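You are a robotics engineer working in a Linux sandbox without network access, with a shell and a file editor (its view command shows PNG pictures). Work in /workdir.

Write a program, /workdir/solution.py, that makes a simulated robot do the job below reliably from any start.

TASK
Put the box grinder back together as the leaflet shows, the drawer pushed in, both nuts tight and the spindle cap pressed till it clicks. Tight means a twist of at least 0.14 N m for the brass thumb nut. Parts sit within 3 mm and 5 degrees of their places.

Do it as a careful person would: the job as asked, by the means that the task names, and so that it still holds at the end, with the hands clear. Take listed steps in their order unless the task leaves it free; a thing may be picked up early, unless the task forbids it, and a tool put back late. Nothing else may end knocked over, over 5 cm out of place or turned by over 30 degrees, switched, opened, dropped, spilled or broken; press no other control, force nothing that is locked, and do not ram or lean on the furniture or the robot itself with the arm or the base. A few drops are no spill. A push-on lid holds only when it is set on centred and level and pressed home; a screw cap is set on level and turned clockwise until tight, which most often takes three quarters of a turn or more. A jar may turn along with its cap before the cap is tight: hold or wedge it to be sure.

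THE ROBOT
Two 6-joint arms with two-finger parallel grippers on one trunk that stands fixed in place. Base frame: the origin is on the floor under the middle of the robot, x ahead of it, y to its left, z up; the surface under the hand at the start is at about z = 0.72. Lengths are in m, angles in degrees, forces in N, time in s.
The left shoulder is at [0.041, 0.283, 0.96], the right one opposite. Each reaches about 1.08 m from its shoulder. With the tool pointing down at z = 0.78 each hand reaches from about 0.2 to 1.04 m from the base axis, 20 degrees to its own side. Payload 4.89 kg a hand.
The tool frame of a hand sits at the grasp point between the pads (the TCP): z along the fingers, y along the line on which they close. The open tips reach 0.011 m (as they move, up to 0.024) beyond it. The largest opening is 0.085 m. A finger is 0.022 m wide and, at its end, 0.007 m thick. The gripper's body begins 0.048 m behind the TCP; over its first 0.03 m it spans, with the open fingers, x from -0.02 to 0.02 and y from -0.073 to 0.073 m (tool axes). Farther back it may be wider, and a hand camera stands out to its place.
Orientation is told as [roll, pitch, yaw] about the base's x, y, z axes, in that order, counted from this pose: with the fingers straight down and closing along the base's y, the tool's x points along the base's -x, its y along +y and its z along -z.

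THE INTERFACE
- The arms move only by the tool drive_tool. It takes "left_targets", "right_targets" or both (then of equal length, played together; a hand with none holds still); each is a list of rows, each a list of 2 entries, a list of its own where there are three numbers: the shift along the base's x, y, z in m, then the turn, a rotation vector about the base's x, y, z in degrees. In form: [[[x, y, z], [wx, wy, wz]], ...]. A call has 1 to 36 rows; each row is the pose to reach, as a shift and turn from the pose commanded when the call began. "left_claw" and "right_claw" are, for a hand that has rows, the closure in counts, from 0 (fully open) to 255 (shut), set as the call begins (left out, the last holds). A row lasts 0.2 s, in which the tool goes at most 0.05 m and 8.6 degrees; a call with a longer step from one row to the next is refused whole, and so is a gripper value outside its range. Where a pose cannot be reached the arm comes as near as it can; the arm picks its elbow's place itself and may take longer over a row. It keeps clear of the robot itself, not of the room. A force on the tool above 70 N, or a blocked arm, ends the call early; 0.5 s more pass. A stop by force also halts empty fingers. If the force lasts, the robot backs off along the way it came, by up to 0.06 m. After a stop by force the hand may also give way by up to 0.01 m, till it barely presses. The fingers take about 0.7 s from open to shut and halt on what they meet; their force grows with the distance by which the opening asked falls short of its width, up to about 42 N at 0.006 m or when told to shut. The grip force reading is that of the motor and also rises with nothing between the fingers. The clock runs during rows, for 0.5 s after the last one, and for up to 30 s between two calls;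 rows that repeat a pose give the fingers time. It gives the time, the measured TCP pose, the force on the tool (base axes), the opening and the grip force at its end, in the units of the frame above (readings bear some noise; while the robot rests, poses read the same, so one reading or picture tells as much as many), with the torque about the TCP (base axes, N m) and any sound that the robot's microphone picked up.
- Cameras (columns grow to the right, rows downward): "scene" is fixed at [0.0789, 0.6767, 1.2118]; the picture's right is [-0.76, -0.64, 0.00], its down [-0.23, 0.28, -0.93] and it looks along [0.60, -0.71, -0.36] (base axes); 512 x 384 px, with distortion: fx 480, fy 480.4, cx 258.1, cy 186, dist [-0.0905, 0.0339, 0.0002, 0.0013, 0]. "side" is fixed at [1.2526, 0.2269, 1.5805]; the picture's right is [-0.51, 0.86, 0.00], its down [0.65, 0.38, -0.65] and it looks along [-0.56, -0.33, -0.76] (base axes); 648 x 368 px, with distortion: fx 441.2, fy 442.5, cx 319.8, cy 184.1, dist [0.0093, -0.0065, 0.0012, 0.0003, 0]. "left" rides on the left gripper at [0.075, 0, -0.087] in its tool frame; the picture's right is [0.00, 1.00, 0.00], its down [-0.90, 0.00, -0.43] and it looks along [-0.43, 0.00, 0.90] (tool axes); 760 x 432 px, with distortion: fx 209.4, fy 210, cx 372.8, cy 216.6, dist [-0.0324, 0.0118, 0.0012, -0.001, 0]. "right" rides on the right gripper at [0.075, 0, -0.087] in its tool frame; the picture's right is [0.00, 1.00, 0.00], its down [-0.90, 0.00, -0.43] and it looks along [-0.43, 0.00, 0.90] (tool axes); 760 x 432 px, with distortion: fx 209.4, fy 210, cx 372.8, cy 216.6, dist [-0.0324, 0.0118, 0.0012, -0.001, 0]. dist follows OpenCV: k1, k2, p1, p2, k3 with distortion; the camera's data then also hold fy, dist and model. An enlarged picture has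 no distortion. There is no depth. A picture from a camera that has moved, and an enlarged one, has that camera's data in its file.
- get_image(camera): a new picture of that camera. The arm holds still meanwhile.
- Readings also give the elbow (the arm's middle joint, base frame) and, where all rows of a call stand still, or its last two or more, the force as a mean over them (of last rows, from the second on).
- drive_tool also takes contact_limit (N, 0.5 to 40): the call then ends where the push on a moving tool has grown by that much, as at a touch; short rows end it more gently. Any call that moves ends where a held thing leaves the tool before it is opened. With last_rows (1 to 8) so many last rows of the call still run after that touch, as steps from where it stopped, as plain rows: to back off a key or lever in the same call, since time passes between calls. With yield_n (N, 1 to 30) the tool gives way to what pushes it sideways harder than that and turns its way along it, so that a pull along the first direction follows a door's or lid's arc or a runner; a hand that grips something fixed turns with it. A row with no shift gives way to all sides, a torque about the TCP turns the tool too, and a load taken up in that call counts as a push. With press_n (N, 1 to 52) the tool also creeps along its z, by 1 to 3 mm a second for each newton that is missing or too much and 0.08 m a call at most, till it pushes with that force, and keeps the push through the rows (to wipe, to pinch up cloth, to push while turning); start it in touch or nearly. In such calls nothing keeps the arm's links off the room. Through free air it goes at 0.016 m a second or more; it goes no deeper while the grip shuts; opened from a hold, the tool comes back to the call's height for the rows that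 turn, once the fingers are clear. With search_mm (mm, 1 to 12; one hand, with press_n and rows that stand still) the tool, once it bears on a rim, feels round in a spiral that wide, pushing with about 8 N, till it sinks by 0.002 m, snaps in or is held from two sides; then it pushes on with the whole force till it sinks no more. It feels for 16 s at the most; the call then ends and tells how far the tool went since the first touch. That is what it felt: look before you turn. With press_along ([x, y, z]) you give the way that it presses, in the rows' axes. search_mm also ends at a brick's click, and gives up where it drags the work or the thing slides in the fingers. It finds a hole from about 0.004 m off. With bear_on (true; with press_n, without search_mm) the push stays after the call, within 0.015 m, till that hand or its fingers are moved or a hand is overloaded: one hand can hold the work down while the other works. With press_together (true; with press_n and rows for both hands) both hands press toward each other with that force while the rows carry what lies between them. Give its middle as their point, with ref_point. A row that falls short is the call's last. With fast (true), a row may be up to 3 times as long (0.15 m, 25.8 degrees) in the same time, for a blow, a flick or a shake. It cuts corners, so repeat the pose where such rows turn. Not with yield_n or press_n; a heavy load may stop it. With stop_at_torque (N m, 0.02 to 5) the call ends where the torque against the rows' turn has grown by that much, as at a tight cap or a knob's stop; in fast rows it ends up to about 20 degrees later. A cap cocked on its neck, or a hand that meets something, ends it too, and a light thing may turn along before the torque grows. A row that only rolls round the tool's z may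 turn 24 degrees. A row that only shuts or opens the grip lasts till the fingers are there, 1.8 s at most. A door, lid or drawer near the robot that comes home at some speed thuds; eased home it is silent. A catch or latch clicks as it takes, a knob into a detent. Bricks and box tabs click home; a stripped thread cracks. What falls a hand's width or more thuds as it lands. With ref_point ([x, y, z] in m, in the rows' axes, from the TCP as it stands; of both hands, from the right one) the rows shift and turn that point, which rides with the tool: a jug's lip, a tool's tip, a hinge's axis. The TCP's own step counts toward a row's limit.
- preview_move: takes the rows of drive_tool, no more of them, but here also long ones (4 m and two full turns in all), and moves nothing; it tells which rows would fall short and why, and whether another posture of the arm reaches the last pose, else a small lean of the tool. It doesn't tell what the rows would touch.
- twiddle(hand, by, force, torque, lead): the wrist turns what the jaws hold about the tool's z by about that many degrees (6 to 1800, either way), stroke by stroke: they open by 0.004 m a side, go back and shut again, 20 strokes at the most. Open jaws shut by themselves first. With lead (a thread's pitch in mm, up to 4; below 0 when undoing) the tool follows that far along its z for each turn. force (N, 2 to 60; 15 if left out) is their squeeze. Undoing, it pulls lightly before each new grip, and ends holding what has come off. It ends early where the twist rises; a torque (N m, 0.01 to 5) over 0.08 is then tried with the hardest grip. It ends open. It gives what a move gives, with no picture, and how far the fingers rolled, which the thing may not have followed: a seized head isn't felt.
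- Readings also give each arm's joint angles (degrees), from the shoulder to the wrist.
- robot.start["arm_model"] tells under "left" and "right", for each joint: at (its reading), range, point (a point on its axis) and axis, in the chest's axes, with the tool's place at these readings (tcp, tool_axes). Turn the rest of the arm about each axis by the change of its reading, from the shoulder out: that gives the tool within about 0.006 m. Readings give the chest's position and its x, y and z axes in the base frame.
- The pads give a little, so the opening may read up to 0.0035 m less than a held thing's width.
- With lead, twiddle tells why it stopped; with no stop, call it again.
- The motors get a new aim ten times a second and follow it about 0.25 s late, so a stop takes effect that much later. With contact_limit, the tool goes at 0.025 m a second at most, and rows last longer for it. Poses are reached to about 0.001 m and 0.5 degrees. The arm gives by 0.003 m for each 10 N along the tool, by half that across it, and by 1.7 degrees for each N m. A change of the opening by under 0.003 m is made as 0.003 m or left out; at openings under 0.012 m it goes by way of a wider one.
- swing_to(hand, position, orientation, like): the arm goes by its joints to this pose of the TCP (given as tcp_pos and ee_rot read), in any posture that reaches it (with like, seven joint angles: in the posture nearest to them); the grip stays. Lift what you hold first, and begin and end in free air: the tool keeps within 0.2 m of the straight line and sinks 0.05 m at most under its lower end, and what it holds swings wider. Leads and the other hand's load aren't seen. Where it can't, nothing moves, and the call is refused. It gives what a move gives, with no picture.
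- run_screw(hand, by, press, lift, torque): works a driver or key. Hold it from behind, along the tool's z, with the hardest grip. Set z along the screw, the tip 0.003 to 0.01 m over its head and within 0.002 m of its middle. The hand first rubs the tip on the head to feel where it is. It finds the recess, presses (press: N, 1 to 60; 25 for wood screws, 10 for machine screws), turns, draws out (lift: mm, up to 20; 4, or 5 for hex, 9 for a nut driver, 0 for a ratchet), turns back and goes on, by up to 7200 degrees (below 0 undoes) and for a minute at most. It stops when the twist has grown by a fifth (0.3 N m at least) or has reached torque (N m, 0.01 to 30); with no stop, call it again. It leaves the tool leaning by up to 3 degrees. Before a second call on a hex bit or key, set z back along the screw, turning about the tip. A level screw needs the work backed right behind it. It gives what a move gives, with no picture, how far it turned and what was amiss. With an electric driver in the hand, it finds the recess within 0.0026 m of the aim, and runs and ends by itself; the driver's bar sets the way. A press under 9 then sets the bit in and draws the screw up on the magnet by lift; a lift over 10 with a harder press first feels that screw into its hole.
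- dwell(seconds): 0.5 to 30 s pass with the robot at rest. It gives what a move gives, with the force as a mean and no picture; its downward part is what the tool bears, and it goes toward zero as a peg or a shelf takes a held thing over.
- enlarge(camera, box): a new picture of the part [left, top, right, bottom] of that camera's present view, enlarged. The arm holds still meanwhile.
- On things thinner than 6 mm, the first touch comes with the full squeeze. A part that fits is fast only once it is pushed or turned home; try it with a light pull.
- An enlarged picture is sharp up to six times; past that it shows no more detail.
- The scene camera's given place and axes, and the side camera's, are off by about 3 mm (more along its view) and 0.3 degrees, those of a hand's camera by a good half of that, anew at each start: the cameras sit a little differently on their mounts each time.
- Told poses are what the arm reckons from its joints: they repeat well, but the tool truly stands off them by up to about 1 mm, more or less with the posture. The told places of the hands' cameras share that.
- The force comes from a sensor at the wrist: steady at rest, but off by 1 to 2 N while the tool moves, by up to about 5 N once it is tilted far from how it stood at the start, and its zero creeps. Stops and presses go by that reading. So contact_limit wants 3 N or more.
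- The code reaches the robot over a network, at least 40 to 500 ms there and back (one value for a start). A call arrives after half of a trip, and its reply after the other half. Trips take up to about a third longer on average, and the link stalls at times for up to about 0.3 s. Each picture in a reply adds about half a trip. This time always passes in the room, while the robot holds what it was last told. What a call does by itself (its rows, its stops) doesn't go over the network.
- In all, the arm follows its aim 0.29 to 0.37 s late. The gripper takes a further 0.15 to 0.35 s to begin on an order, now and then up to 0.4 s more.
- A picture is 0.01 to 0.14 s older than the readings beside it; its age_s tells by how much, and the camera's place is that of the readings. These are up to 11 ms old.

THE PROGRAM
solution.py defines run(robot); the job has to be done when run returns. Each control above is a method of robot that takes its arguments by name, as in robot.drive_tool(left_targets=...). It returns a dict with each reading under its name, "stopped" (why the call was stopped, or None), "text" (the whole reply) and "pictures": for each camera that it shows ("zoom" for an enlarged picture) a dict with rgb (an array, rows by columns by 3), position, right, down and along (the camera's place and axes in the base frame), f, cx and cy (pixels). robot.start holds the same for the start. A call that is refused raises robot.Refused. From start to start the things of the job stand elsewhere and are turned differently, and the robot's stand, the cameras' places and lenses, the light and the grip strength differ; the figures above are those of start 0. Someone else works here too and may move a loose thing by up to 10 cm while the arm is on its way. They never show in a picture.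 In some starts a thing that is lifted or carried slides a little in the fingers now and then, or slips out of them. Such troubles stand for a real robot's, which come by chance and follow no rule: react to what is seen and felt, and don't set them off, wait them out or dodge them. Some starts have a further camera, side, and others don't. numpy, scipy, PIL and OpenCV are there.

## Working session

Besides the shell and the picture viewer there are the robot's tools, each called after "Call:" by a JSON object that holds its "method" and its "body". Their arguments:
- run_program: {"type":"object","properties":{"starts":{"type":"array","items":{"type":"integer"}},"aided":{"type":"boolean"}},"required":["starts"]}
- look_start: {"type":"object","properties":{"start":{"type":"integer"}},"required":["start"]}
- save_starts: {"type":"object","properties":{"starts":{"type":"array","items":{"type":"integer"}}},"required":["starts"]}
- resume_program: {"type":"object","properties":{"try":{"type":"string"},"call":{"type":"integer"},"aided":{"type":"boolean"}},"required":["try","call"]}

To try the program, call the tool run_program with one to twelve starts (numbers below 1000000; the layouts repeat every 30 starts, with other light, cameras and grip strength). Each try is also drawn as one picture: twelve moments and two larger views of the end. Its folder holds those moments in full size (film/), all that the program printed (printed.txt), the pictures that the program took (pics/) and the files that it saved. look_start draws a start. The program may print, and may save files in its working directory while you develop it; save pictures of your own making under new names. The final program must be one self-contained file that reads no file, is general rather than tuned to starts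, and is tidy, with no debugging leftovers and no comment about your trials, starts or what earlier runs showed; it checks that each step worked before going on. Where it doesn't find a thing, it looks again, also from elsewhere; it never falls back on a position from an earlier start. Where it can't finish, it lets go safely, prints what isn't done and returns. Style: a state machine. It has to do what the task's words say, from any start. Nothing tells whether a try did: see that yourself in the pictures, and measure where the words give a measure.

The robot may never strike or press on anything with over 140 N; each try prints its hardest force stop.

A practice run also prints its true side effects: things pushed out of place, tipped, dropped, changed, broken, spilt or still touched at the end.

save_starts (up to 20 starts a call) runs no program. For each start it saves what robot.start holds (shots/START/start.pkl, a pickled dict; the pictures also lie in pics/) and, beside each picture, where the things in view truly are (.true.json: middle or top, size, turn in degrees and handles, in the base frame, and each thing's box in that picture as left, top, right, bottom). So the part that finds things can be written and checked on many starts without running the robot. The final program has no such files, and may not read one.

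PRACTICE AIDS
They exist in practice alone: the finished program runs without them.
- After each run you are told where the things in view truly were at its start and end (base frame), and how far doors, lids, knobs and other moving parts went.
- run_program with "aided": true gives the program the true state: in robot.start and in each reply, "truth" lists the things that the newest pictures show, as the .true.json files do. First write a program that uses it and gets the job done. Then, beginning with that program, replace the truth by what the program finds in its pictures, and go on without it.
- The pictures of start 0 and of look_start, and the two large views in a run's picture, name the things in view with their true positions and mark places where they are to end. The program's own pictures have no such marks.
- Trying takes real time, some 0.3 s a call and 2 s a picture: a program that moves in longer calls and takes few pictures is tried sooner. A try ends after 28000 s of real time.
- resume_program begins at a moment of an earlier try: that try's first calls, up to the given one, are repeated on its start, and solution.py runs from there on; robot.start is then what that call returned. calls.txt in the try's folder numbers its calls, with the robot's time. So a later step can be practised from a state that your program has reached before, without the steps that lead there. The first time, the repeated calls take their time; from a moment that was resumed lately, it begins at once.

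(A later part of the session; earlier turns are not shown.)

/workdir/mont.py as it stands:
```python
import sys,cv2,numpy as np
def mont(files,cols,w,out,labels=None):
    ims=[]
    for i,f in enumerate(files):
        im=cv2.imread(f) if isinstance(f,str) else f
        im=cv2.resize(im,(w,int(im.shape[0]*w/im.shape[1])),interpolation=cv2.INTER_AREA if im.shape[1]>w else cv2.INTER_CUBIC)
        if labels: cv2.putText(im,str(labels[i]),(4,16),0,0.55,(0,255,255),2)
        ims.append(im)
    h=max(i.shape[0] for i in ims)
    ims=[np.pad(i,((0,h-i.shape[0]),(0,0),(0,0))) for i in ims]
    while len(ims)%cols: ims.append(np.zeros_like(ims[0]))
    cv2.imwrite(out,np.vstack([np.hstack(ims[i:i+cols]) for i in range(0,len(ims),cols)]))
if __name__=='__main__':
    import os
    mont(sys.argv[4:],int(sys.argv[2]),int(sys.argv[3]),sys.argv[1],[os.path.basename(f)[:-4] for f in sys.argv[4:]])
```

```bash
cd /workdir && cat src/b_models.py src/d_arm.py
```

```text
# ---------------------------------------------------------------- the parts of the grinder

WALNUT, PINE, BLACK, STEEL, WHITE, GREEN, BRASS, GREY, BLUE = range(9)

# mean and spread of each material's log(red / green), log(green / blue) and log(green), against the work board's
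COLOURS = np.array([[.36, .24, -.15, .05, .06, .35], [.18, .30, .18, .05, .07, .40], [.01, -.01, -.70, .06, .06, .25],
                    [.03, .04, .15, .06, .07, .45], [.01, .03, .65, .05, .06, .25], [-.58, .06, -.3, .22, .09, .50],
                    [.27, .85, -.05, .10, .24, .70], [.00, .00, -.03, .05, .06, .25], [-.28, -.15, -.1, .09, .07, .40]],
                   np.float32)

BOX_FLOOR, BOX_TOP, BOSS_TOP, STUD_TOP = 9.8, 67.0, 76.9, 93.0      # heights above the box's foot, mm
KNOB_END, CAP_HEIGHT = 57.8, 16.2                                   # from the drawer's and the cap's origin, mm
STUD = 48.0                                                         # the studs stand at +-(STUD, STUD)


def box_shape():
    s = Shape(3).block(WALNUT, -61.7, 61.7, -61.7, 61.7, 0, BOX_FLOOR).block(WALNUT, -61.7, 61.7, -61.7, 61.7, 57, BOX_TOP)
    s.block(WALNUT, -36.3, 36.3, 36, 51.7, BOX_FLOOR, 57, edges=False).line((-51.7, 51.7, BOX_FLOOR), (51.7, 51.7, BOX_FLOOR))
    s.spacing = 2
    for k in (-1, 1):
        s.block(WALNUT, 36.3 * k, 51.7 * k, -51.7, 51.7, BOX_FLOOR, 57, edges=False)
        corners = [(51.7 * k, 51.7), (51.7 * k, -51.7), (36.3 * k, -51.7), (36.3 * k, 0)]
        for a, b in itertools.pairwise(corners):
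            s.line((*a, BOX_FLOOR), (*b, BOX_FLOOR))
            s.line((*a, BOX_FLOOR), (*a, 57), (k * np.sign(abs(a[0]) - 44), np.sign(a[1]), 0))
        s.rod(BLACK, 7.9, BOX_TOP, BOSS_TOP, (k * STUD, k * STUD, 0))
        s.lathe(STEEL, [(0, BOSS_TOP), (3, BOSS_TOP), (3, STUD_TOP - 1), (0, STUD_TOP)], (k * STUD, k * STUD, 0), smooth=(2,))
        s.rectangle(-8.8, 8.8, 6.2 * k, 11.8 * k, BOX_TOP)
    s.circle((0, 0, BOX_TOP), 3.15)
    return s.lathe(BLACK, [(20.55, BOX_TOP), (27.85, BOX_TOP), (27.85, BOSS_TOP), (20.55, BOSS_TOP)], gap=15.3).done()


def drawer_shape():
    s = Shape(2.5).block(PINE, -41.7, 41.7, -38.7, -31, 0, 44.2)
    for x0, x1, y0, y1, z1 in ((-35, 35, -31, 55, 4), (-35, -30.5, -31, 55, 39), (30.5, 35, -31, 55, 39),
                               (-35, 35, 50.2, 55, 39), (-35, 35, -31, -26, 39)):
        s.block(PINE, x0, x1, y0, y1, 0, z1, edges=False)
    s.rectangle(-35, 35, -31, 54.9, 39).rectangle(-30.5, 30.5, -26, 50.2, 39)
    s.rectangle(-30.3, 30.3, -25.8, 50, 4.2).rectangle(-35.1, 35.1, -31, 55.1, .3)
    for k in (-1, 1):
        s.line((35 * k, 55, 0), (35 * k, 55, 39), (k, 1, 0))
    s.spacing = 1.5
    return s.lathe(WALNUT, [(0, 38.7), (4, 38.7), (4, 46.4), (7.9, 46.4), (7.9, 56), (6, 57.8), (0, 57.8)], (0, 0, 23.5), -Y).done()


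def ring_shape():
    s = Shape(2).lathe(WHITE, [(12.9, 0), (20, 0), (20, 19.6), (12.9, 19.6)])
    s.spacing = 1
    return s.block(WHITE, 19.3, 26, -4.65, 4.65, 0, 8.9).block(WHITE, -19.3, -26, -4.65, 4.65, 0, 8.9).done()


def spindle_shape():
    s = Shape(1.5).rod(STEEL, 2.5, 0, 9).lathe(WHITE, [(0, 9), (12.1, 9), (12.1, 11.7), (6.5, 28), (0, 28)], smooth=(2,))
    s.lathe(STEEL, [(0, 28), (6.5, 28), (6.5, 49.8), (3.9, 49.8), (3.9, 62), (0, 62)])
    return s.block(STEEL, -2.82, 2.82, -2.82, 2.82, 62, 77).rod(STEEL, 2.35, 77, 86.5).done()


def hopper_shape():
    s = Shape(2.5).lathe(GREEN, [(20.3, 0), (24.2, 0), (24.2, 9), (37.5, 37.4), (34.35, 37.4), (20.3, 9)])
    for k in (-1, 1):
        s.block(GREEN, 22.7 * k, 78.4 * k, -8.9, 8.9, 0, 3.1).block(GREEN, 7 * k, 33.5 * k, -5, 5, 32, 37.4)
    s.spacing = 1.5
    s.circle((68, 0, 3.1), 3.45).circle((-68, 0, 3.1), 3.45)
    return s.lathe(BRASS, [(4.25, 32), (8.5, 32), (8.5, 43), (4.25, 43)]).done()


def nut_shape():
    return Shape(1.2).lathe(BRASS, [(3.3, 0), (6.8, 0), (6.8, 4), (11, 4.5), (11, 13.5), (10.5, 14), (3.8, 14), (3.3, 13.5)]).done()


def crank_shape():
    s = Shape(1.5).block(STEEL, -8.9, 8.9, -8.9, 8.9, 0, 13.6).block(STEEL, 8.9, 79.9, -5.9, 5.9, 0, 2.7)
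    s.rectangle(-3, 3, -3, 3, 13.6).rectangle(-3, 3, -3, 3, 0, up=-1)
    return s.lathe(PINE, [(0, 5.7), (11, 5.7), (11, 27.8), (8, 30.8), (0, 30.8)], (72, 0, 0)).done()


def cap_shape():
    profile = [(2.6, 0), (9, 0), (9, 9.4), (8.4, 12.5), (4.5, 15.4), (0, 16.2), (0, 9), (2.4, 9)]
    return Shape(1.2).lathe(BLACK, profile, smooth=(4, 7)).done()


def doorway_shape():
    """Just those edges of the box that show where its opening is."""
    s = Shape(1.5).block(WALNUT, -36, 36, -50, 0, 0, 1, edges=False)
    for x in (-36.2, 36.2):
        s.line((x, -51.8, BOX_FLOOR + 3), (x, -51.8, 50), -Y).line((x, -48, BOX_FLOOR + .1), (x, -20, BOX_FLOOR + .1))
    return s.done()


def square_shape():
    """The top of the spindle, with its square."""
    s = Shape(.5).block(STEEL, -2.82, 2.82, -2.82, 2.82, 62, 77.3)
    return s.lathe(STEEL, [(0, 77), (2.35, 77), (2.35, 86.1), (1.55, 86.9), (0, 86.9)]).done()


def stand_shape():
    return Shape(1.5).lathe(PINE, [(2.9, 0), (16, 0), (16, 10), (2.9, 10)]).done()


def board_shape():
    return Shape(6).block(GREY, -150, 150, -310, 310, -9, 0, edges=False).rectangle(-146.5, 146.5, -306.5, 306.5, 0).done()


def leaflet_shape():
    s = Shape(4).block(WHITE, 0, 70, -210, 210, 0, 297, edges=False).block(WHITE, 0, 170, -210, 210, 0, 160, edges=False)
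    for a, b in itertools.pairwise([(0, -210, 297), (0, -210, 0), (0, 210, 0), (0, 210, 297)]):
        s.line(a, b, -X)
    return s.done()


SHAPES = dict(doorway=doorway_shape(), square=square_shape(), stand=stand_shape(), board=board_shape(), leaflet=leaflet_shape(),
              box=box_shape(), drawer=drawer_shape(), ring=ring_shape(), spindle=spindle_shape(),
              hopper=hopper_shape(), nut=nut_shape(), crank=crank_shape(), cap=cap_shape())

# the ways in which a part can lie: its direction that points up, and after how many degrees of turning it looks the same
RESTS = dict(box=[(Z, 180)], drawer=[(Z, 360)], hopper=[(Z, 180)], stand=[(Z, 0)],
             ring=[(Z, 180), (-Z, 180), (Y, 360), (1.2 * Y + X, 360), (1.2 * Y - X, 360)],
             spindle=[(Z, 0), (X - .13 * Z, 360)],
             nut=[(Z, 0), (-Z, 0), (X, 360), (X + Z, 360)],
             crank=[(Z, 360), (Y, 360), (-Y, 360), (.23 * X - Z, 360)],
             cap=[(Z, 0), (-Z, 0), (X, 360)])


# ---------------------------------------------------------------- the gripper, in the tool frame

OPEN = .0852
DOWN = np.diag([-1., 1., -1.])


def tip_reach(width):
    """How far the finger tips reach beyond the TCP at this opening."""
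    return np.sqrt(.0575 ** 2 - (width / 2 - .0057) ** 2) - .033


@functools.lru_cache(None)
def gripper_shape(width_mm, with_camera=True):
    h, t = width_mm / 2, tip_reach(width_mm * MM) / MM
    s = Shape()
    for k in (-1, 1):
        for x, y0, y1, z0, z1 in ((11, h, h + 7.3, t - 37.5, t), (7.5, h + 7.3, h + 13.5, t - 37.5, t - 7.5),
                                  (14, h, h + 15, t - 56, t - 37.5), (14, h + 15, h + 31, t - 58, t - 43),
                                  (14, h + 10, 44 + .69 * h, t - 72, t - 58), (14, 30, 63 + .24 * h, -95, t - 72),
                                  (20, 5, h + 14, -80, t - 56)):
            s.block(BLACK, -x, x, y0 * k, y1 * k, z0, z1, edges=False)
    s.block(BLACK, -20, 20, -38, 38, -100, -48, edges=False).block(BLACK, -30, 30, -38, 38, -100, -80, edges=False)
    if with_camera:
        s.block(BLACK, -38, 38, -38, 38, -205, -100, edges=False).block(BLACK, -56, -30, -20, 20, -140, -84, edges=False)
        s.block(BLACK, 38, 100, -18, 18, -126, -84, edges=False)
    return s.done()


def pads_shape(width):
    """The edges of the finger pads that the hand's own camera sees."""
    h, t = width / 2 / MM, tip_reach(width) / MM
    s = Shape(1.5)
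    for k in (-1, 1):
        s.block(BLACK, -10, 10, (h + 1) * k, (h + 6) * k, t - 36, t - 4, edges=False)
        for a, b in (((11, 6.77, -36), (11, 6.77, -6)), ((11, 1.66, -36), (11, 1.66, -6)), ((11, 2.1, -37.05), (11, 6.3, -37.05)),
                     ((11, 2.2, -2.87), (11, 6.3, -2.87)), ((-11, .15, -36), (-11, .15, -7)), ((-5, .15, .53), (5, .15, .53)),
                     ((-11, .2, -36.95), (-11, 1.6, -36.95))):
            s.line(*((np.array([a, b]) + [-.35, h, t]) * [1, k, 1]), X)
    return s.done()


# ---------------------------------------------------------------- the arms

ROW_SHIFT, ROW_TURN, MOST_ROWS = .04, 8.0, 36


class Trouble(Exception):
    """A step did not work out."""


class Lost(Trouble):
    """Something can't be found, however long it is looked for."""


class Arm:
    """One arm with its gripper and its camera."""

    def __init__(self, robot, name):
        self.robot, self.name = robot, name
        model = robot.start['arm_model'][name]
        point, axis = np.array(model['point']), np.array(model['axis'])
        self.side = axis[0, 2]
        self.base = robot.start['chest position'] + point[0]
        self.upper, self.fore = (np.linalg.norm(np.cross(point[i] - point[j], axis[1])) for i, j in ((3, 1), (4, 3)))
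        self.offset = (point[5] - point[0]) @ axis[1]
        self.wrist = abs((point[6] - point[5]) @ axis[5])
        self.hand = abs((model['tcp'] - point[5]) @ axis[6])
        self.limits = np.array(model['range'])[[0, 1, 3, 4, 5, 6]]
        self.parking = pose((.42, -.4 * self.side, 1.05), DOWN)
        self.neighbour = self.bones(self.parking) * [1, -1, 1]      # the other arm, which is parked while this one works
        self.lens = robot.start['pictures'][name]
        self.read(robot.start)
        self.aim = self.pose                    # the pose last commanded, around which the tool comes to rest
        self.told_mounts = [inv(self.pose) @ camera_pose(self.lens)]
        self.mount = self.told_mounts[0]        # the camera in the tool frame
        self.tint = None                        # the colour of the work board in its pictures
        self.held = None                        # the thing between the fingers
        self.heard_click = False

    def read(self, reply):
        R = Rotation.from_euler('xyz', reply[self.name + '_ee_rot'], degrees=True).as_matrix() @ DOWN
        self.pose = self.reading = pose(reply[self.name + '_tcp_pos'], R)
        self.width = reply[self.name + '_gripper_width']
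        self.force = np.array(reply.get(self.name + '_mean force', reply[self.name + '_force']))
        self.reply = reply

    def call(self, control, **arguments):
        self.read(getattr(self.robot, control)(**arguments))
        self.aim = self.pose
        self.heard_click |= bool(re.search('heard:.*(click|snap)', self.reply['text']))
        if self.held and (self.width < .002 or 'left the tool' in self.reply['text']):
            thing, self.held = self.held, None
            thing.attach(None)
            raise Trouble(f'the {thing.name} has slipped out of the fingers')
        return self.reply

    # ------------------------------------------------------------ kinematics

    def posture(self, T):
        """Joint angles, and the places of elbow, wrist joints and flange, at a tool pose; None if out of reach."""
        t = T[:3, 2]
        inner = T[:3, 3] - self.hand * t
        v = inner - self.base
        if np.hypot(*v[:2]) < .25:
            return None
        azimuth = np.arctan2(v[1], v[0]) - np.arcsin(self.offset / np.hypot(*v[:2]))
        e = np.array([np.cos(azimuth), np.sin(azimuth), 0])
        n = np.array([-e[1], e[0], 0])
        roll = unit([-t[2] * n[1], t[2] * n[0], t[0] * n[1] - t[1] * n[0]])
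        outer = inner - self.wrist * roll
        out, up = (outer - self.base) @ e, outer[2] - self.base[2]
        bend = (out ** 2 + up ** 2 - self.upper ** 2 - self.fore ** 2) / (2 * self.upper * self.fore)
        if abs(bend) > np.cos(np.radians(16)) or abs(t @ n) > .9:
            return None
        elbow = np.arccos(bend)
        lift = np.arctan2(out, up) - np.arctan2(self.fore * np.sin(elbow), self.upper + self.fore * bend)
        pitch = np.arctan2(-roll[2], roll @ e)
        spin = np.arctan2(roll @ T[:3, 1], -roll @ T[:3, 0])
        q = np.degrees([self.side * azimuth, lift, elbow, lift + elbow - pitch,
                        np.pi / 2 - self.side * np.arcsin(t @ n), self.side * spin])
        if (q < self.limits[:, 0] + 4).any() or (q > self.limits[:, 1] - 4).any():
            return None
        joint = self.base + self.upper * (np.sin(lift) * e + np.cos(lift) * Z)
        return q, np.array([joint, outer - self.offset * n, outer, inner, T[:3, 3] - .19 * t])

    def bones(self, T):
        """Points along the whole arm at a tool pose."""
        joints = np.vstack([self.base, self.posture(T)[1], T[:3, 3]])
        return np.linspace(joints[:-1], joints[1:], 8).reshape(-1, 3)

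    def reaches(self, T):
        return self.posture(T) is not None

    def wrist_turn(self, T):
        """How far the wrist is turned at a tool pose; inf unless the arm reaches it with a little to spare."""
        posture = self.posture(shifted(T, .006 * unit(T[:3, 3] - self.base)))
        return abs(posture[0][5]) if posture and abs(posture[0][5]) < 168 else np.inf

    @functools.lru_cache(None)
    def range_at(self, height):
        """How far from the shoulder the tool gets at this height when it points down."""
        return max(d for d in np.arange(.4, 1.2, .005) if self.reaches(pose([self.base[0] + d, self.base[1], height], DOWN)))

    def bearing(self, point):
        """The heading from the shoulder to a point."""
        return heading(point - self.base)

    def line(self, start, goal, shift=ROW_SHIFT, pivot=np.zeros(3)):
        """Poses from start to goal, rolling the way that the wrist allows; None if they are out of reach.
        The pivot, a point of the tool frame, goes in a straight line."""
        swing = turn_of(turn_between(start[:3, 2], goal[:3, 2]))
        roll = heading((turn(swing) @ start[:3, :3]).T @ goal[:3, 0])
        a, b = apply(start, pivot), apply(goal, pivot)
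        for spin in (roll, roll - np.copysign(360, roll)):
            n = int(np.ceil(max(1, np.linalg.norm(b - a) / shift, np.hypot(spin, np.linalg.norm(swing)) / ROW_TURN)))
            path = []
            for s in np.arange(n + 1) / n:
                R = turn(s * swing) @ start[:3, :3] @ turn(s * spin * Z)
                path.append(pose(a + s * (b - a) - R @ pivot, R))
            postures = [self.posture(T) for T in path]
            if all(postures[1:]) and np.abs(np.diff([p[0][5] for p in postures if p])).max(initial=0) < 90:
                return path[1:]
        return None

    # ------------------------------------------------------------ motion

    def rows(self, path):
        return [[(T[:3, 3] - self.aim[:3, 3]).tolist(), turn_of(T[:3, :3] @ self.aim[:3, :3].T).tolist()] for T in path]

    def follow(self, path, opening=None, **options):
        """Drive through these poses; tells why the arm stopped early, or None."""
        if opening is not None:
            options[self.name + '_claw'] = int(np.clip(round(254 * (1 - opening / OPEN)), 0, 255))
        while path:
            rows = list(itertools.takewhile(lambda row: np.linalg.norm(row[1]) < 170, self.rows(path[:MOST_ROWS])))
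            if self.call('drive_tool', **{self.name + '_targets': rows}, **options)['stopped'] or 'press_n' in options:
                return self.reply['stopped']
            end, path = path[len(rows) - 1], path[len(rows):]
            if np.linalg.norm((end - self.pose)[:3, 3]) > .007 or turn_size(end, self.pose) > 4:
                return 'it does not get there'
            self.aim = mean_pose([end] * 3 + [self.pose]) if np.linalg.norm(rows[-1][0]) > .004 else end
        return None

    def move(self, goal, speed=.2, **options):
        """Go straight to a pose."""
        path = self.line(self.aim, goal, min(ROW_SHIFT, speed * .2), self.held.placing[:3, 3] if self.held else np.zeros(3))
        if path is None:
            raise Trouble(f'the {self.name} arm does not reach there')
        return self.follow(path + [goal], **options)

    def set_opening(self, width):
        self.follow([self.aim], opening=width)

    def roll(self, T, end, opening, **options):
        """Set the opening, then roll round the z axis of a nearby pose, to this angle from it."""
        start = heading((inv(T) @ self.aim)[:3, 0])
        angles = np.linspace(start, end, int(abs(end - start) / 21) + 2)
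        return self.follow([self.aim] + [T @ pose(R=turn(a * Z)) for a in angles], opening, **options)

    # ------------------------------------------------------------ the camera

    def picture(self, points, zoom=6.0):
        """An enlarged picture that shows all these points."""
        q = apply(inv(self.pose @ self.mount), points)
        q = q[:, :2] / np.maximum(q[:, 2:], .02)
        r2 = np.minimum((q * q).sum(1, keepdims=True), 3)
        uv = q * (1 + self.lens['dist'][0] * r2 + self.lens['dist'][1] * r2 * r2) * self.lens['f']
        uv += [self.lens['cx'], self.lens['cy']]
        size = np.array(self.lens['rgb'].shape[1::-1])
        lo, hi = np.clip(uv.min(0), 0, size), np.clip(uv.max(0), 0, size)
        half = size / 2 * min(1, max(1 / zoom, *((hi - lo) / size)))
        middle = np.clip((lo + hi) / 2, half, size - half)
        box = [int(round(v)) for v in (*(middle - half), *(middle + half))]
        data = self.robot.enlarge(camera=self.name, box=box)['pictures']['zoom']
        self.told_mounts.append(inv(self.reading) @ camera_pose(data))
        self.pose = camera_pose(data) @ inv(mean_pose(self.told_mounts))
        return self.view(data, self.pose)

    def view(self, data, T):
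        held = [(self.held.shape, T @ self.held.placing)] if self.held else []
        return View(data, T @ self.mount, [(gripper_shape(round(self.width / MM), False), T)] + held, self.tint)

    def picture_of(self, point, radius):
        across = (self.pose @ self.mount)[:3, :2].T * radius
        return self.picture(point + np.vstack([across, -across]))

    def calibrate(self):
        """Learn from a picture of the open fingers how the camera really sits."""
        tip, side = tip_reach(OPEN), OPEN / 2 + .012
        view = self.picture(apply(self.pose, [[.011, side, tip + .005], [.011, -side, tip - .055], [.011, side, tip - .055]]))
        view.solids = []
        self.mount = true_mount(view, self.pose, (self.width + OPEN) / 2)
```

```bash
cd /workdir && ls runs/033_start126 runs/033_start126/pics | tail -50; tail -30 runs/033_start126/calls.txt | cut -c1-150; cat v/slips.py; cat exp/pl.py exp/pl2.py
```

```text
188_zoom.json
188_zoom.png
190_zoom.json
190_zoom.png
192_zoom.json
192_zoom.png
194_zoom.json
194_zoom.png
198_zoom.json
198_zoom.png
200_zoom.json
200_zoom.png
202_zoom.json
202_zoom.png
204_zoom.json
204_zoom.png
206_zoom.json
206_zoom.png
209_zoom.json
209_zoom.png
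211_zoom.json
211_zoom.png
217_zoom.json
217_zoom.png
219_zoom.json
219_zoom.png
222_zoom.json
222_zoom.png
224_zoom.json
224_zoom.png
228_zoom.json
228_zoom.png
230_zoom.json
230_zoom.png
233_zoom.json
233_zoom.png
235_zoom.json
235_zoom.png
238_zoom.json
238_zoom.png
240_zoom.json
240_zoom.png
243_zoom.json
243_zoom.png
245_zoom.json
245_zoom.png
249_zoom.json
249_zoom.png
251_zoom.json
251_zoom.png
190 380.9 s drive_tool
191 381.0 s enlarge
192 386.4 s drive_tool
193 386.5 s enlarge
194 389.9 s drive_tool
195 395.9 s drive_tool
196 396.1 s enlarge
197 400.8 s drive_tool
198 400.9 s enlarge
199 404.4 s drive_tool
200 406.5 s drive_tool
201 406.7 s enlarge
202 409.2 s drive_tool
203 409.3 s enlarge
204 412.2 s drive_tool
205 412.3 s enlarge
206 417.0 s drive_tool
207 417.1 s enlarge
208 424.5 s drive_tool
209 427.4 s drive_tool
210 427.6 s enlarge
211 432.4 s drive_tool
212 432.5 s enlarge
213 436.1 s drive_tool
214 438.6 s drive_tool
215 438.7 s enlarge
216 441.6 s drive_tool
217 441.8 s enlarge
218 445.4 s drive_tool
219 450.1 s drive_tool
import sys,re,glob,pickle,numpy as np
for r in sys.argv[1:]:
  for d in sorted(glob.glob(f'/workdir/runs/{r}_start*')):
    ls=open(d+'/log.txt').read().splitlines()
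    try: D=pickle.load(open(d+'/snap.pkl','rb'))
    except Exception: D={}
    for i,l in enumerate(ls):
        m=re.search(r'c(\d+) v\d+\] !!\s+Trouble the ([\w ]+) has slipped out',l)
        if m:
            n=m[2]; st=[x for x in ls[:i] if '##' in x][-1].split('## ')[1].split()[0]
            S=pickle.loads(D[int(m[1])]) if int(m[1]) in D else None
            at=(S['things'][n][0][:3,3]*1e3).round() if S else None
            box=(S['things']['box'][0][:3,3]*1e3).round() if S else None
            nxt=next((x for x in ls[i:] if re.search(r'\]\s+pick (left|right)',x)),'')
            print(d[-11:],st,n,'at',at,'box',box,'->',nxt[nxt.find('('):])
# offline planner test on the worlds of earlier runs, as they stood after the survey
import sys,time; runs=sys.argv[1:]; exec(open('/workdir/exp/ov.py').read().split("if __name__")[0])
def PS(T): return f'({T[0,3]*1e3:.0f} {T[1,3]*1e3:.0f} {T[2,3]*1e3:.1f} y{heading(T[:3,0]):.0f} t{angle(T[:3,2],Z):.0f})'
class R: pass
for run in runs:
    D=pickle.load(open(f'/workdir/runs/{run}/snap.pkl','rb')); r=R(); r.start=D['start']
    S=next(S for S in (pickle.loads(D[k]) for k in sorted(k for k in D if k!='start')) if S['state']!='survey')
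    job=Job(r); W=job.world; arms=job.arms; P=job.planner
    for n,(p,h,f,d) in S['things'].items(): W[n].placing=p
    W.table,W.board,W.clutter=S['world']; out=[]; t0=time.time()
    for name in (['box'] if P.box_should_move() else [])+list(ORDER):
        t=W[name]
        for k in range(4):
            try:
                arm,i,T=P.plan_pick(t); h=holds_of(t.kind)[i]; t.pose=T; arm.pose=T@h.tool; arm.width=h.width; tp=angle(arm.pose[:3,2],-Z)
                links=apply(inv(W.board),arm.posture(arm.pose)[1]); low=links[links[:,2]<.33]
                t.attach(arm); arm.held=t; g=P.plan_place(arm,True)
            except Trouble as e: out.append(f'!!{name}:{e}'); break
            arm.pose=g.pose()@h.tool
            if tp>1 or not g.host: out.append(f'{name}:{arm.name[0]} tilt{tp:.0f} {"seat" if g.host else "rest"} y{np.abs(low[:,1]).max(initial=0):.2f}')
            t.attach(g.host); arm.held=None
            if name=='drawer' and g.host: t.placing=pose(np.array(SEATS['drawer'].places[0])*MM)
            if g.host or name=='box': t.done=name!='box'; break
            t.pose=W.resting(t.shape,t.pose)
    print(run,f'{time.time()-t0:.0f}s',' | '.join(out),flush=True)
# planner test: every way of lying, at random places
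import sys,time; args=sys.argv[1:]; exec(open('/workdir/exp/ov.py').read().split("if __name__")[0])
class R: pass
run,call=args[0].split(':'); rng=np.random.default_rng(int(args[2]) if len(args)>2 else 0)
D=pickle.load(open(f'/workdir/runs/{run}/snap.pkl','rb')); r=R(); r.start=D['start']
for name in args[1].split(','):
  S0=next(S for S in (pickle.loads(D[k]) for k in sorted(k for k in D if k!='start')) if S['state']=='pick' and S['job'][1]==name)
  for up,per in RESTS[name.split()[-1]][(int(call)):]:
    for rep in range(3):
        job=Job(r); W=job.world; P=job.planner; by={**W.things,None:None}
        for n,(p,h,f,d) in S0['things'].items(): W[n].placing,W[n].host,W[n].done=p,by[h],d
        W.table,W.board,W.clutter=S0['world']; t=W[name]; others=P.plan_of_others(t)
        while True:
            spot=apply(W.board,[rng.uniform(-.3,.15),rng.uniform(-.36,.3),0])
            if cKDTree(others).query(spot[:2])[0]>t.shape.radius+.02 and abs(W.off_board(spot))>t.shape.radius: break
        Rm=turn(rng.uniform(0,360)*Z)@turn_between(unit(up),Z); t.pose=W.resting(t.shape,pose(spot-Rm@t.shape.middle,Rm)); out=[]; t0=time.time()
        for k in range(5):
            try:
                arm,i,T=P.plan_pick(t); h=holds_of(t.kind)[i]; t.pose=T; arm.pose=T@h.tool; arm.width=h.width; tp=angle(arm.pose[:3,2],-Z)
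                t.attach(arm); arm.held=t; g=P.plan_place(arm,True)
            except Trouble as e: out.append(f'!!{e}'); break
            arm.pose=g.pose()@h.tool; t.attach(g.host); arm.held=None
            out.append(f'{arm.name[0]}{tp:.0f}>{angle(arm.pose[:3,2],-Z):.0f} '+('SEAT' if g.host else f't{angle(t.pose[:3,2],Z):.0f} drop{W.headroom(t.shape,t.pose)*1e3:.0f}'))
            if g.host: break
            u=t.pose[2,:3]; near=max((unit(v) for v,_ in RESTS[t.kind]),key=lambda v:v@u+.15*v[2])
            if LOOKS_ALIKE[t.kind]>90: t.pose=turned(t.pose,turn_between(t.pose[:3,:3]@near,Z),t.middle) if near@u>.5 and (near@u<.99) else t.pose
            t.pose=W.resting(t.shape,t.pose)
        print(name,np.round(up,1),(spot[:2]*1e3).round(),f'{time.time()-t0:.0f}s',' | '.join(out),flush=True)
```

```bash
cd /workdir && python v/slips.py 021 022 023 024 025 026 027 028 029 030 031 2>&1 | cut -c1-150; cat src/c_vision.py
```

```text
021_start34 carry drawer at None box None -> (664.9 -170.2 728.8 y-112.9 t9.5)
021_start34 pick crank at None box None -> (876.4 -396.4 729.1 y-169.5 t89.9)
021_start37 carry second nut at None box None -> (702.4 -106.4 729.1 y16.5 t0.0)
027_start53 pick drawer at [ 615. -269.  758.] box [770. -68. 730.] -> (608.6 -270.9 727.6 y-78.7 t9.1)
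027_start53 carry drawer at [ 666. -141.  860.] box [770. -68. 730.] -> (672.2 -211.0 729.4 y-38.2 t0.1)
028_start61 carry hopper at [799.   2. 821.] box [ 733. -114.  730.] -> (826.9 73.6 729.0 y23.1 t0.1)
028_start66 pick spindle at [545.   6. 763.] box [764. -47. 730.] -> (536.9 0.3 733.0 y179.8 t96.9)
028_start66 carry hopper at [852.  72. 804.] box [764. -46. 730.] -> (835.2 136.0 729.7 y3.8 t0.1)
028_start66 pick second nut at [ 756. -297.  752.] box [764. -46. 730.] -> (755.5 -296.3 729.7 y1.7 t0.0)
028_start70 pick second nut at [ 763. -490.  750.] box [773. -16. 730.] -> (765.5 -524.5 734.3 y159.0 t179.1)
028_start72 carry hopper at [675. 219. 812.] box [554. 263. 721.] -> (736.3 263.2 729.1 y-27.7 t0.0)
028_start72 carry crank at [564. 131. 878.] box [554. 262. 720.] -> (592.4 24.1 728.2 y-119.5 t89.9)
028_start80 carry spindle at [546. 173. 763.] box [678. -10. 730.] -> (529.5 181.4 733.2 y-176.7 t97.2)
028_start80 carry hopper at [804. 124. 924.] box [678. -10. 730.] -> (828.9 175.0 729.0 y0.0 t0.1)
028_start80 carry crank at [512. 121. 889.] box [676.  -8. 729.] -> (428.3 3.9 728.5 y91.3 t90.6)
030_start81 carry drawer at [676. -62. 834.] box [735. 103. 730.] -> (689.4 -112.4 729.4 y75.9 t0.1)
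030_start81 carry cap at [ 787. -106.  847.] box [736. 104. 729.] -> (814.0 -132.8 729.3 y12.0 t0.1)
030_start82 carry second nut at [ 764. -227.  761.] box [787.  47. 730.] -> (800.1 -329.4 720.4 y-7.7 t0.0)
030_start86 pick drawer at [ 606. -134.  758.] box [686.  36. 729.] -> (607.4 -127.0 728.6 y178.2 t12.9)
31_start102 carry second nut at [ 794. -163.  825.] box [516.  96. 721.] -> (856.4 -211.0 729.4 y9.0 t0.1)
31_start102 carry crank at [596. -45. 913.] box [516.  97. 720.] -> (584.3 -78.7 730.2 y-12.1 t89.8)
31_start102 carry crank at [549.   1. 825.] box [517.  97. 720.] -> (499.4 -36.6 728.9 y-73.5 t90.4)
31_start102 pick crank at [ 487. -108.  750.] box [516.  96. 720.] -> (484.6 -103.1 719.8 y-77.0 t0.1)
31_start102 carry cap at [466.  31. 914.] box [515.  97. 720.] -> (516.0 -4.2 720.3 y71.8 t0.0)
031_start90 carry crank at [ 739. -172.  906.] box [662. -44. 729.] -> (799.4 -201.0 744.4 y84.9 t166.8)


# ---------------------------------------------------------------- pictures

class View:
    """A picture, with the place of its camera and the solids that may stand in its way."""

    def __init__(self, data, camera, solids, tint):
        self.rgb, self.f, self.centre = data['rgb'], data['f'], np.array([data['cx'], data['cy']])
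        self.camera, self.solids, self.tint = camera, solids, tint
        self.size = np.array(self.rgb.shape[1::-1])

    def log(self):
        return cv2.GaussianBlur(np.log(self.rgb.astype(np.float32) + 12), (0, 0), .8)

    @property
    def eye(self):
        return self.camera[:3, 3]

    def project(self, points):
        q = (points - self.eye) @ self.camera[:3, :3]
        return q[..., :2] / np.maximum(q[..., 2:], 1e-3) * self.f + self.centre

    def on_plane(self, uv, height):
        way = np.concatenate([(uv - self.centre) / self.f, np.ones_like(uv[..., :1])], -1) @ self.camera[:3, :3].T
        return self.eye + way * (height - self.eye[2]) / np.minimum(way[..., 2:], -1e-3)

    def pixel(self, point):
        """The size of a pixel at a point."""
        return abs((point - self.eye) @ self.camera[:3, 2]) / self.f

    def within(self, uv, margin=3):
        return ((uv > margin) & (uv < self.size - 1 - margin)).all(-1)

    def sees(self, points, others=()):
        seen = self.within(self.project(points))
        for shape, T in (*self.solids, *others):
            seen[seen] = ~shape.hides(apply(inv(T), points[seen]), apply(inv(T), self.eye))
        return seen

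    def edge_points(self, shape, T, others=(), most=500):
        """The points of a shape's edges that show here, their pixels, and the edges' normals in the picture."""
        points, tangents = shape.edges(apply(inv(T), self.eye), most)
        points, tangents = apply(T, points), tangents @ T[:3, :3].T
        seen = self.sees(points, others)
        points, tangents = points[seen], tangents[seen]
        uv = self.project(points)
        return points, uv, unit(self.project(points + 1e-4 * tangents) - uv)[:, ::-1] * [1, -1]

    def find_edges(self, uv, normals, reach):
        """How far along its normal the likeliest edge lies from each pixel, and how clear it is (0 to 1)."""
        steps = np.arange(-reach - 1.5, reach + 1.6, .5)
        across = uv[:, None] + steps[:, None] * normals[:, None]
        profile = sum(sample(self.log, across + k * normals[:, None, ::-1] * [1, -1]) for k in (-2, 0, 2)) / 3
        slope = np.linalg.norm(profile[:, 2:] - profile[:, :-2], axis=2)
        peak = (slope[:, 1:-1] >= slope[:, 2:]) & (slope[:, 1:-1] > slope[:, :-2])
        merit = peak * np.minimum(slope[:, 1:-1], .25) * np.exp(-2 * (steps[2:-2] / reach) ** 2)
        i, j = np.arange(len(uv)), merit.argmax(1)
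        a, b, c = slope[i, j], slope[i, j + 1], slope[i, j + 2]
        offset = steps[j + 2] + .25 * (a - c) / np.minimum(a - 2 * b + c, -1e-6)
        return np.clip(offset, -reach, reach), np.clip((b - .02) / .08, 0, 1) * peak[i, j]

    def uncovered(self, others):
        """1 where the picture shows neither the gripper nor these solids."""
        mask = np.ones(self.size[::-1], np.float32)
        pieces = [(np.array(list(itertools.product(*block.T))), T) for shape, T in self.solids for block in shape.blocks]
        for corners, T in pieces + [(shape.hull, T) for shape, T in others]:
            corners = apply(T, corners)
            corners = corners[(corners - self.eye) @ self.camera[:3, 2] > .005]
            if len(corners):
                cv2.fillConvexPoly(mask, cv2.convexHull(self.project(corners).astype(np.int32)), 0)
        return cv2.erode(mask, np.ones((7, 7)))

    def likeness(self, logs):
        """How much each of these pixel values looks like each material (0 to 1)."""
        colour = (chroma(logs) - self.tint)[..., None, :]
        return np.exp(-.5 * (((colour - COLOURS[:, :3]) / COLOURS[:, 3:]) ** 2).sum(-1))

    def looks_pale(self, logs):
        return (self.likeness(logs)[..., WHITE] > .15) | (logs[..., 2] > self.tint[2] - self.tint[1] + .4)


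def chroma(logs):
    return np.stack([logs[..., 0] - logs[..., 1], logs[..., 1] - logs[..., 2], logs[..., 1]], -1)


def tint_of(views):
    """The colour that the work board has in these pictures, judged by the wooden table."""
    colour = np.vstack([chroma(view.log[::5, ::5]).reshape(-1, 3) for view in views])
    wood = np.array([.24, .38, 0])
    for spread in (.15, .08, .05):
        wood = np.median(colour[np.linalg.norm(colour[:, :2] - wood[:2], axis=1) < spread], 0)
    return (wood - [.19, .30, .28]).astype(np.float32)


def edge_maps(logs):
    """For eight directions of an edge's normal, how clearly such an edge shows at or next to each pixel."""
    gx, gy = (cv2.Sobel(logs, cv2.CV_32F, *d, scale=.25) for d in ((1, 0), (0, 1)))
    slopes = [np.linalg.norm(gx * np.cos(a) + gy * np.sin(a), axis=2) for a in np.arange(8, dtype=np.float32) * np.pi / 8]
    maps = [np.clip((slopes[k] - slopes[k - 4] - .02) / .15, 0, 1) * (slopes[k] > 2 * slopes[k - 4]) for k in range(8)]
    return np.stack([.5 * cv2.GaussianBlur(cv2.dilate(m, np.ones((3, 3))), (0, 0), 1) + .5 * cv2.blur(m, (2, 2)) for m in maps], -1)


def edge_bins(normals):
    return np.round(np.arctan2(normals[:, 1], normals[:, 0]) * 8 / np.pi).astype(int) % 8


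def sample(image, uv):
    uv = uv.astype(np.float32)
    return cv2.remap(image, uv[..., 0], uv[..., 1], cv2.INTER_LINEAR, borderMode=cv2.BORDER_REPLICATE)


def fit(shape, T, views, doubt, reach, others=(), axes=np.eye(3), wobble=.3):
    """Move a shape till its edges lie on those in the pictures.
    doubt: how far off T may be, along and about the axes (mm, degrees); reach: the same for its edges (mm);
    wobble: how far each camera may stand off its told place (mm)."""
    total = np.zeros(6 + 3 * len(views))
    firmness = np.array([*doubt] + [wobble] * 3 * len(views), float) ** -2
    for k in range(6):
        rows, gaps, clear, scales = [], [], [], []
        pivot = apply(T, shape.middle)
        for i, view in enumerate(views):
            shift = total[6 + 3 * i:9 + 3 * i] * MM
            points, uv, normals = view.edge_points(shape, shifted(T, shift), others)
            if len(points) < 6:
                continue
            pixels = max(3, min(40, reach * MM / view.pixel(pivot)) * .62 ** k)
            gap, weight = view.find_edges(uv, normals, pixels)
            slope = np.stack([((view.project(points + 1e-2 * MM * e) - uv) * normals).sum(1) / 1e-2 for e in (X, Y, Z)], 1)
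            row = np.zeros((len(points), len(total)))
            row[:, :3] = slope @ axes
            row[:, 3:6] = np.radians(np.cross((points - pivot - shift) / MM, slope)) @ axes
            row[:, 6 + 3 * i:9 + 3 * i] = slope
            rows.append(row)
            gaps.append(gap)
            clear.append(weight)
            scales.append(np.full(len(gap), pixels / 3.5))
        if not rows:
            break
        J, gap, clear, scale = np.vstack(rows), np.hstack(gaps), np.hstack(clear), np.hstack(scales)
        step = np.zeros(len(total))
        for _ in range(6):
            weight = clear / (1 + ((gap - J @ step) / scale) ** 2) / (6 * scale ** 2)
            step = np.linalg.solve(J.T @ (J * weight[:, None]) + np.diag(firmness), J.T @ (weight * gap) - firmness * total)
        total += step
        T = shifted(turned(T, turn(axes @ step[3:6]), pivot), axes @ step[:3] * MM)
    return T


def edge_support(shape, T, view, others=()):
    """For each point of a shape's edges that the picture should show, how clearly it does (0 to 1)."""
    _, uv, normals = view.edge_points(shape, T, others)
    if len(uv) < 6:
        return np.zeros(0)
    slack = max(1.2, np.clip(shape.radius / 60, .3 * MM, .8 * MM) / view.pixel(apply(T, shape.middle)))
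    gap, clear = view.find_edges(uv, normals, 2.5 * slack)
    return np.sqrt(clear) * np.exp(-.5 * (gap / slack) ** 2)


def agreement(shape, T, views, others=()):
    """The share of a shape's edges that show in the pictures."""
    support = np.hstack([[]] + [edge_support(shape, T, view, others) for view in views])
    return float(support.mean()) if len(support) > 25 else 0.0


def true_mount(view, tool, width):
    """Where a hand's camera sits in the tool frame, judged by the finger pads in its picture."""
    shape = pads_shape(width)
    points, _, normals = view.edge_points(shape, tool)
    shifts = np.mgrid[-12:13, -12:13, -12:13:2].reshape(3, -1).T * MM / 2
    u, v = np.clip(view.project(points + shifts[:, None]) + .5, 0, view.size - 1).astype(int).transpose(2, 0, 1)
    score = edge_maps(cv2.GaussianBlur(view.log, (0, 0), 1))[v, u, edge_bins(normals)].mean(1)
    seen = fit(shape, shifted(tool, shifts[score.argmax()]), [view], (2, 2, 2, .12, .12, .12), 1.2, wobble=.001)
    return inv(seen) @ view.camera
```

```bash
cd /workdir && ls runs | grep -E "start(6|36|66|96)$"; grep -n "spindle" runs/028_start66/log.txt | head -30 | cut -c1-170; grep -n "board" runs/028_start66/log.txt | head -3; grep -A3 "## pick spindle" runs/028_start66/log.txt | cut -c1-170 | head -20; cd runs/033_start126/pics; ls *_zoom.png | tail -42 | tr '\n' ' '
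```

```text
011_start36
028_start66
12:[18s c20 v14]   cand spindle [0.84, 0.62, 0.62, 0.6] (960.0 -342.1 715.1 y6.6 t4.9)
17:[90s c30 v18]   cand spindle [0.98, 0.84, 0.75, 0.62, 0.62, 0.6, 0.58, 0.52] (940.2 -173.6 733.4 y-33.0 t97.0)
18:[103s c34 v20]   search spindle 1.09 (940.7 -172.4 733.8 y-50.0 t96.7)
64:[226s c105 v46]   search spindle 1.01 (940.7 -172.4 734.1 y-45.2 t96.6)
65:[226s c105 v46] ## pick spindle
67:[231s c107 v47]   refit spindle True 0.75 d[ 0.31  0.45 -0.6 ] r[-0.   -0.38 -1.42]
68:[238s c111 v47] ## carry spindle
69:[238s c112 v48]   grip spindle [0.75, 0.75] d[-0.38  0.28 -0.11] r[0.14 0.98 0.47] w12.7
71:[247s c114 v48] ## set_down spindle
72:[247s c115 v49]   grip spindle [0.81, 0.81] d[-0.24  0.13  0.42] r[-0.02 -0.04 -0.05] w12.7
74:[255s c119 v49] ## choose spindle
75:[269s c125 v51]   search spindle 1.11 (544.4 5.8 732.5 y172.6 t96.6)
76:[269s c125 v51] ## pick spindle
78:[283s c128 v52]   refit spindle True 0.75 d[0.42 0.91 0.28] r[0.01 0.08 0.06]
80:[290s c132 v52] !!  Trouble the spindle has slipped out of the fingers
81:[290s c132 v52] ## recover spindle
82:[292s c133 v52]       TRUE burr spindle [493.   1. 728.] -40.0 97
83:[295s c135 v52] ## choose spindle
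84:[306s c140 v54]   search spindle 1.18 (536.9 0.3 733.0 y137.4 t96.9)
85:[306s c140 v54] ## pick spindle
87:[320s c143 v55]   refit spindle True 0.82 d[0.25 0.86 0.37] r[-0.1  -0.08 -0.1 ]
88:[327s c147 v55] ## carry spindle
89:[327s c148 v56]   grip spindle [0.83, 0.72] d[ 0.25 -0.19  0.25] r[0.36 0.19 0.29] w12.7
92:[335s c151 v57] ## insert spindle
94:[335s c153 v59]   grip spindle [0.9, 0.92] d[-0.03  0.28  0.08] r[ 0.33  0.04 -0.47] w12.7
95:[342s c155 v59] short spindle d[ 0.27 -0.13 -0.15] r[ 0.09 -0.16  0.05] [-0.2 -2.7  1.4]
96:[345s c157 v59] ## verify spindle
98:[345s c159 v61]   refit spindle True 0.88 (-0.1 0.1 57.9 y-29.4 t0.4)
99:[345s c159 v61] placed spindle (-0.1 0.1 57.9 y-29.4 t0.4)
100:[345s c159 v61] ## choose spindle
2:[18s c20 v14]   board (764.0 -69.7 729.1 y-0.3 t0.0) leaflet (1030.1 -480.4 720.1 y8.2 t26.8) 1206
[226s c105 v46] ## pick spindle
[226s c105 v46]   pick right 360 c3.6 lean 112 tilt 16 (940.7 -172.4 734.1 y-178.7 t96.6)
[231s c107 v47]   refit spindle True 0.75 d[ 0.31  0.45 -0.6 ] r[-0.   -0.38 -1.42]
[238s c111 v47] ## carry spindle
--
[269s c125 v51] ## pick spindle
[269s c125 v51]   pick right 554 c4.6 lean 60 tilt 37 (544.4 5.8 732.5 y-179.8 t96.6)
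[283s c128 v52]   refit spindle True 0.75 d[0.42 0.91 0.28] r[0.01 0.08 0.06]
[290s c132 v52]     drive_tool {'contact_limit': 8} | stopped in row 2 (right hand): the held thing left the tool
--
[306s c140 v54] ## pick spindle
[306s c140 v54]   pick right 554 c4.6 lean 60 tilt 37 (536.9 0.3 733.0 y179.8 t96.9)
[320s c143 v55]   refit spindle True 0.82 d[0.25 0.86 0.37] r[-0.1  -0.08 -0.1 ]
[327s c147 v55] ## carry spindle
130_zoom.png 133_zoom.png 135_zoom.png 140_zoom.png 143_zoom.png 145_zoom.png 146_zoom.png 149_zoom.png 164_zoom.png 165_zoom.png 168_zoom.png 171_zoom.png 173_zoom.png 179_zoom.png 181_zoom.png 183_zoom.png 185_zoom.png 188_zoom.png 190_zoom.png 192_zoom.png 194_zoom.png 198_zoom.png 200_zoom.png 202_zoom.png 204_zoom.png 206_zoom.png 209_zoom.png 211_zoom.png 217_zoom.png 219_zoom.png 222_zoom.png 224_zoom.png 228_zoom.png 230_zoom.png 233_zoom.png 235_zoom.png 238_zoom.png 240_zoom.png 243_zoom.png 245_zoom.png 249_zoom.png 251_zoom.png 
```

```bash
cd /workdir/runs/033_start126/pics && python /workdir/mont.py /workdir/v/m.png 4 400 164_zoom.png 168_zoom.png 171_zoom.png 173_zoom.png 179_zoom.png 181_zoom.png 183_zoom.png 185_zoom.png 188_zoom.png 190_zoom.png 192_zoom.png 194_zoom.png 198_zoom.png 200_zoom.png 202_zoom.png 204_zoom.png 206_zoom.png 209_zoom.png 211_zoom.png 217_zoom.png
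```

```text
(no output)
```

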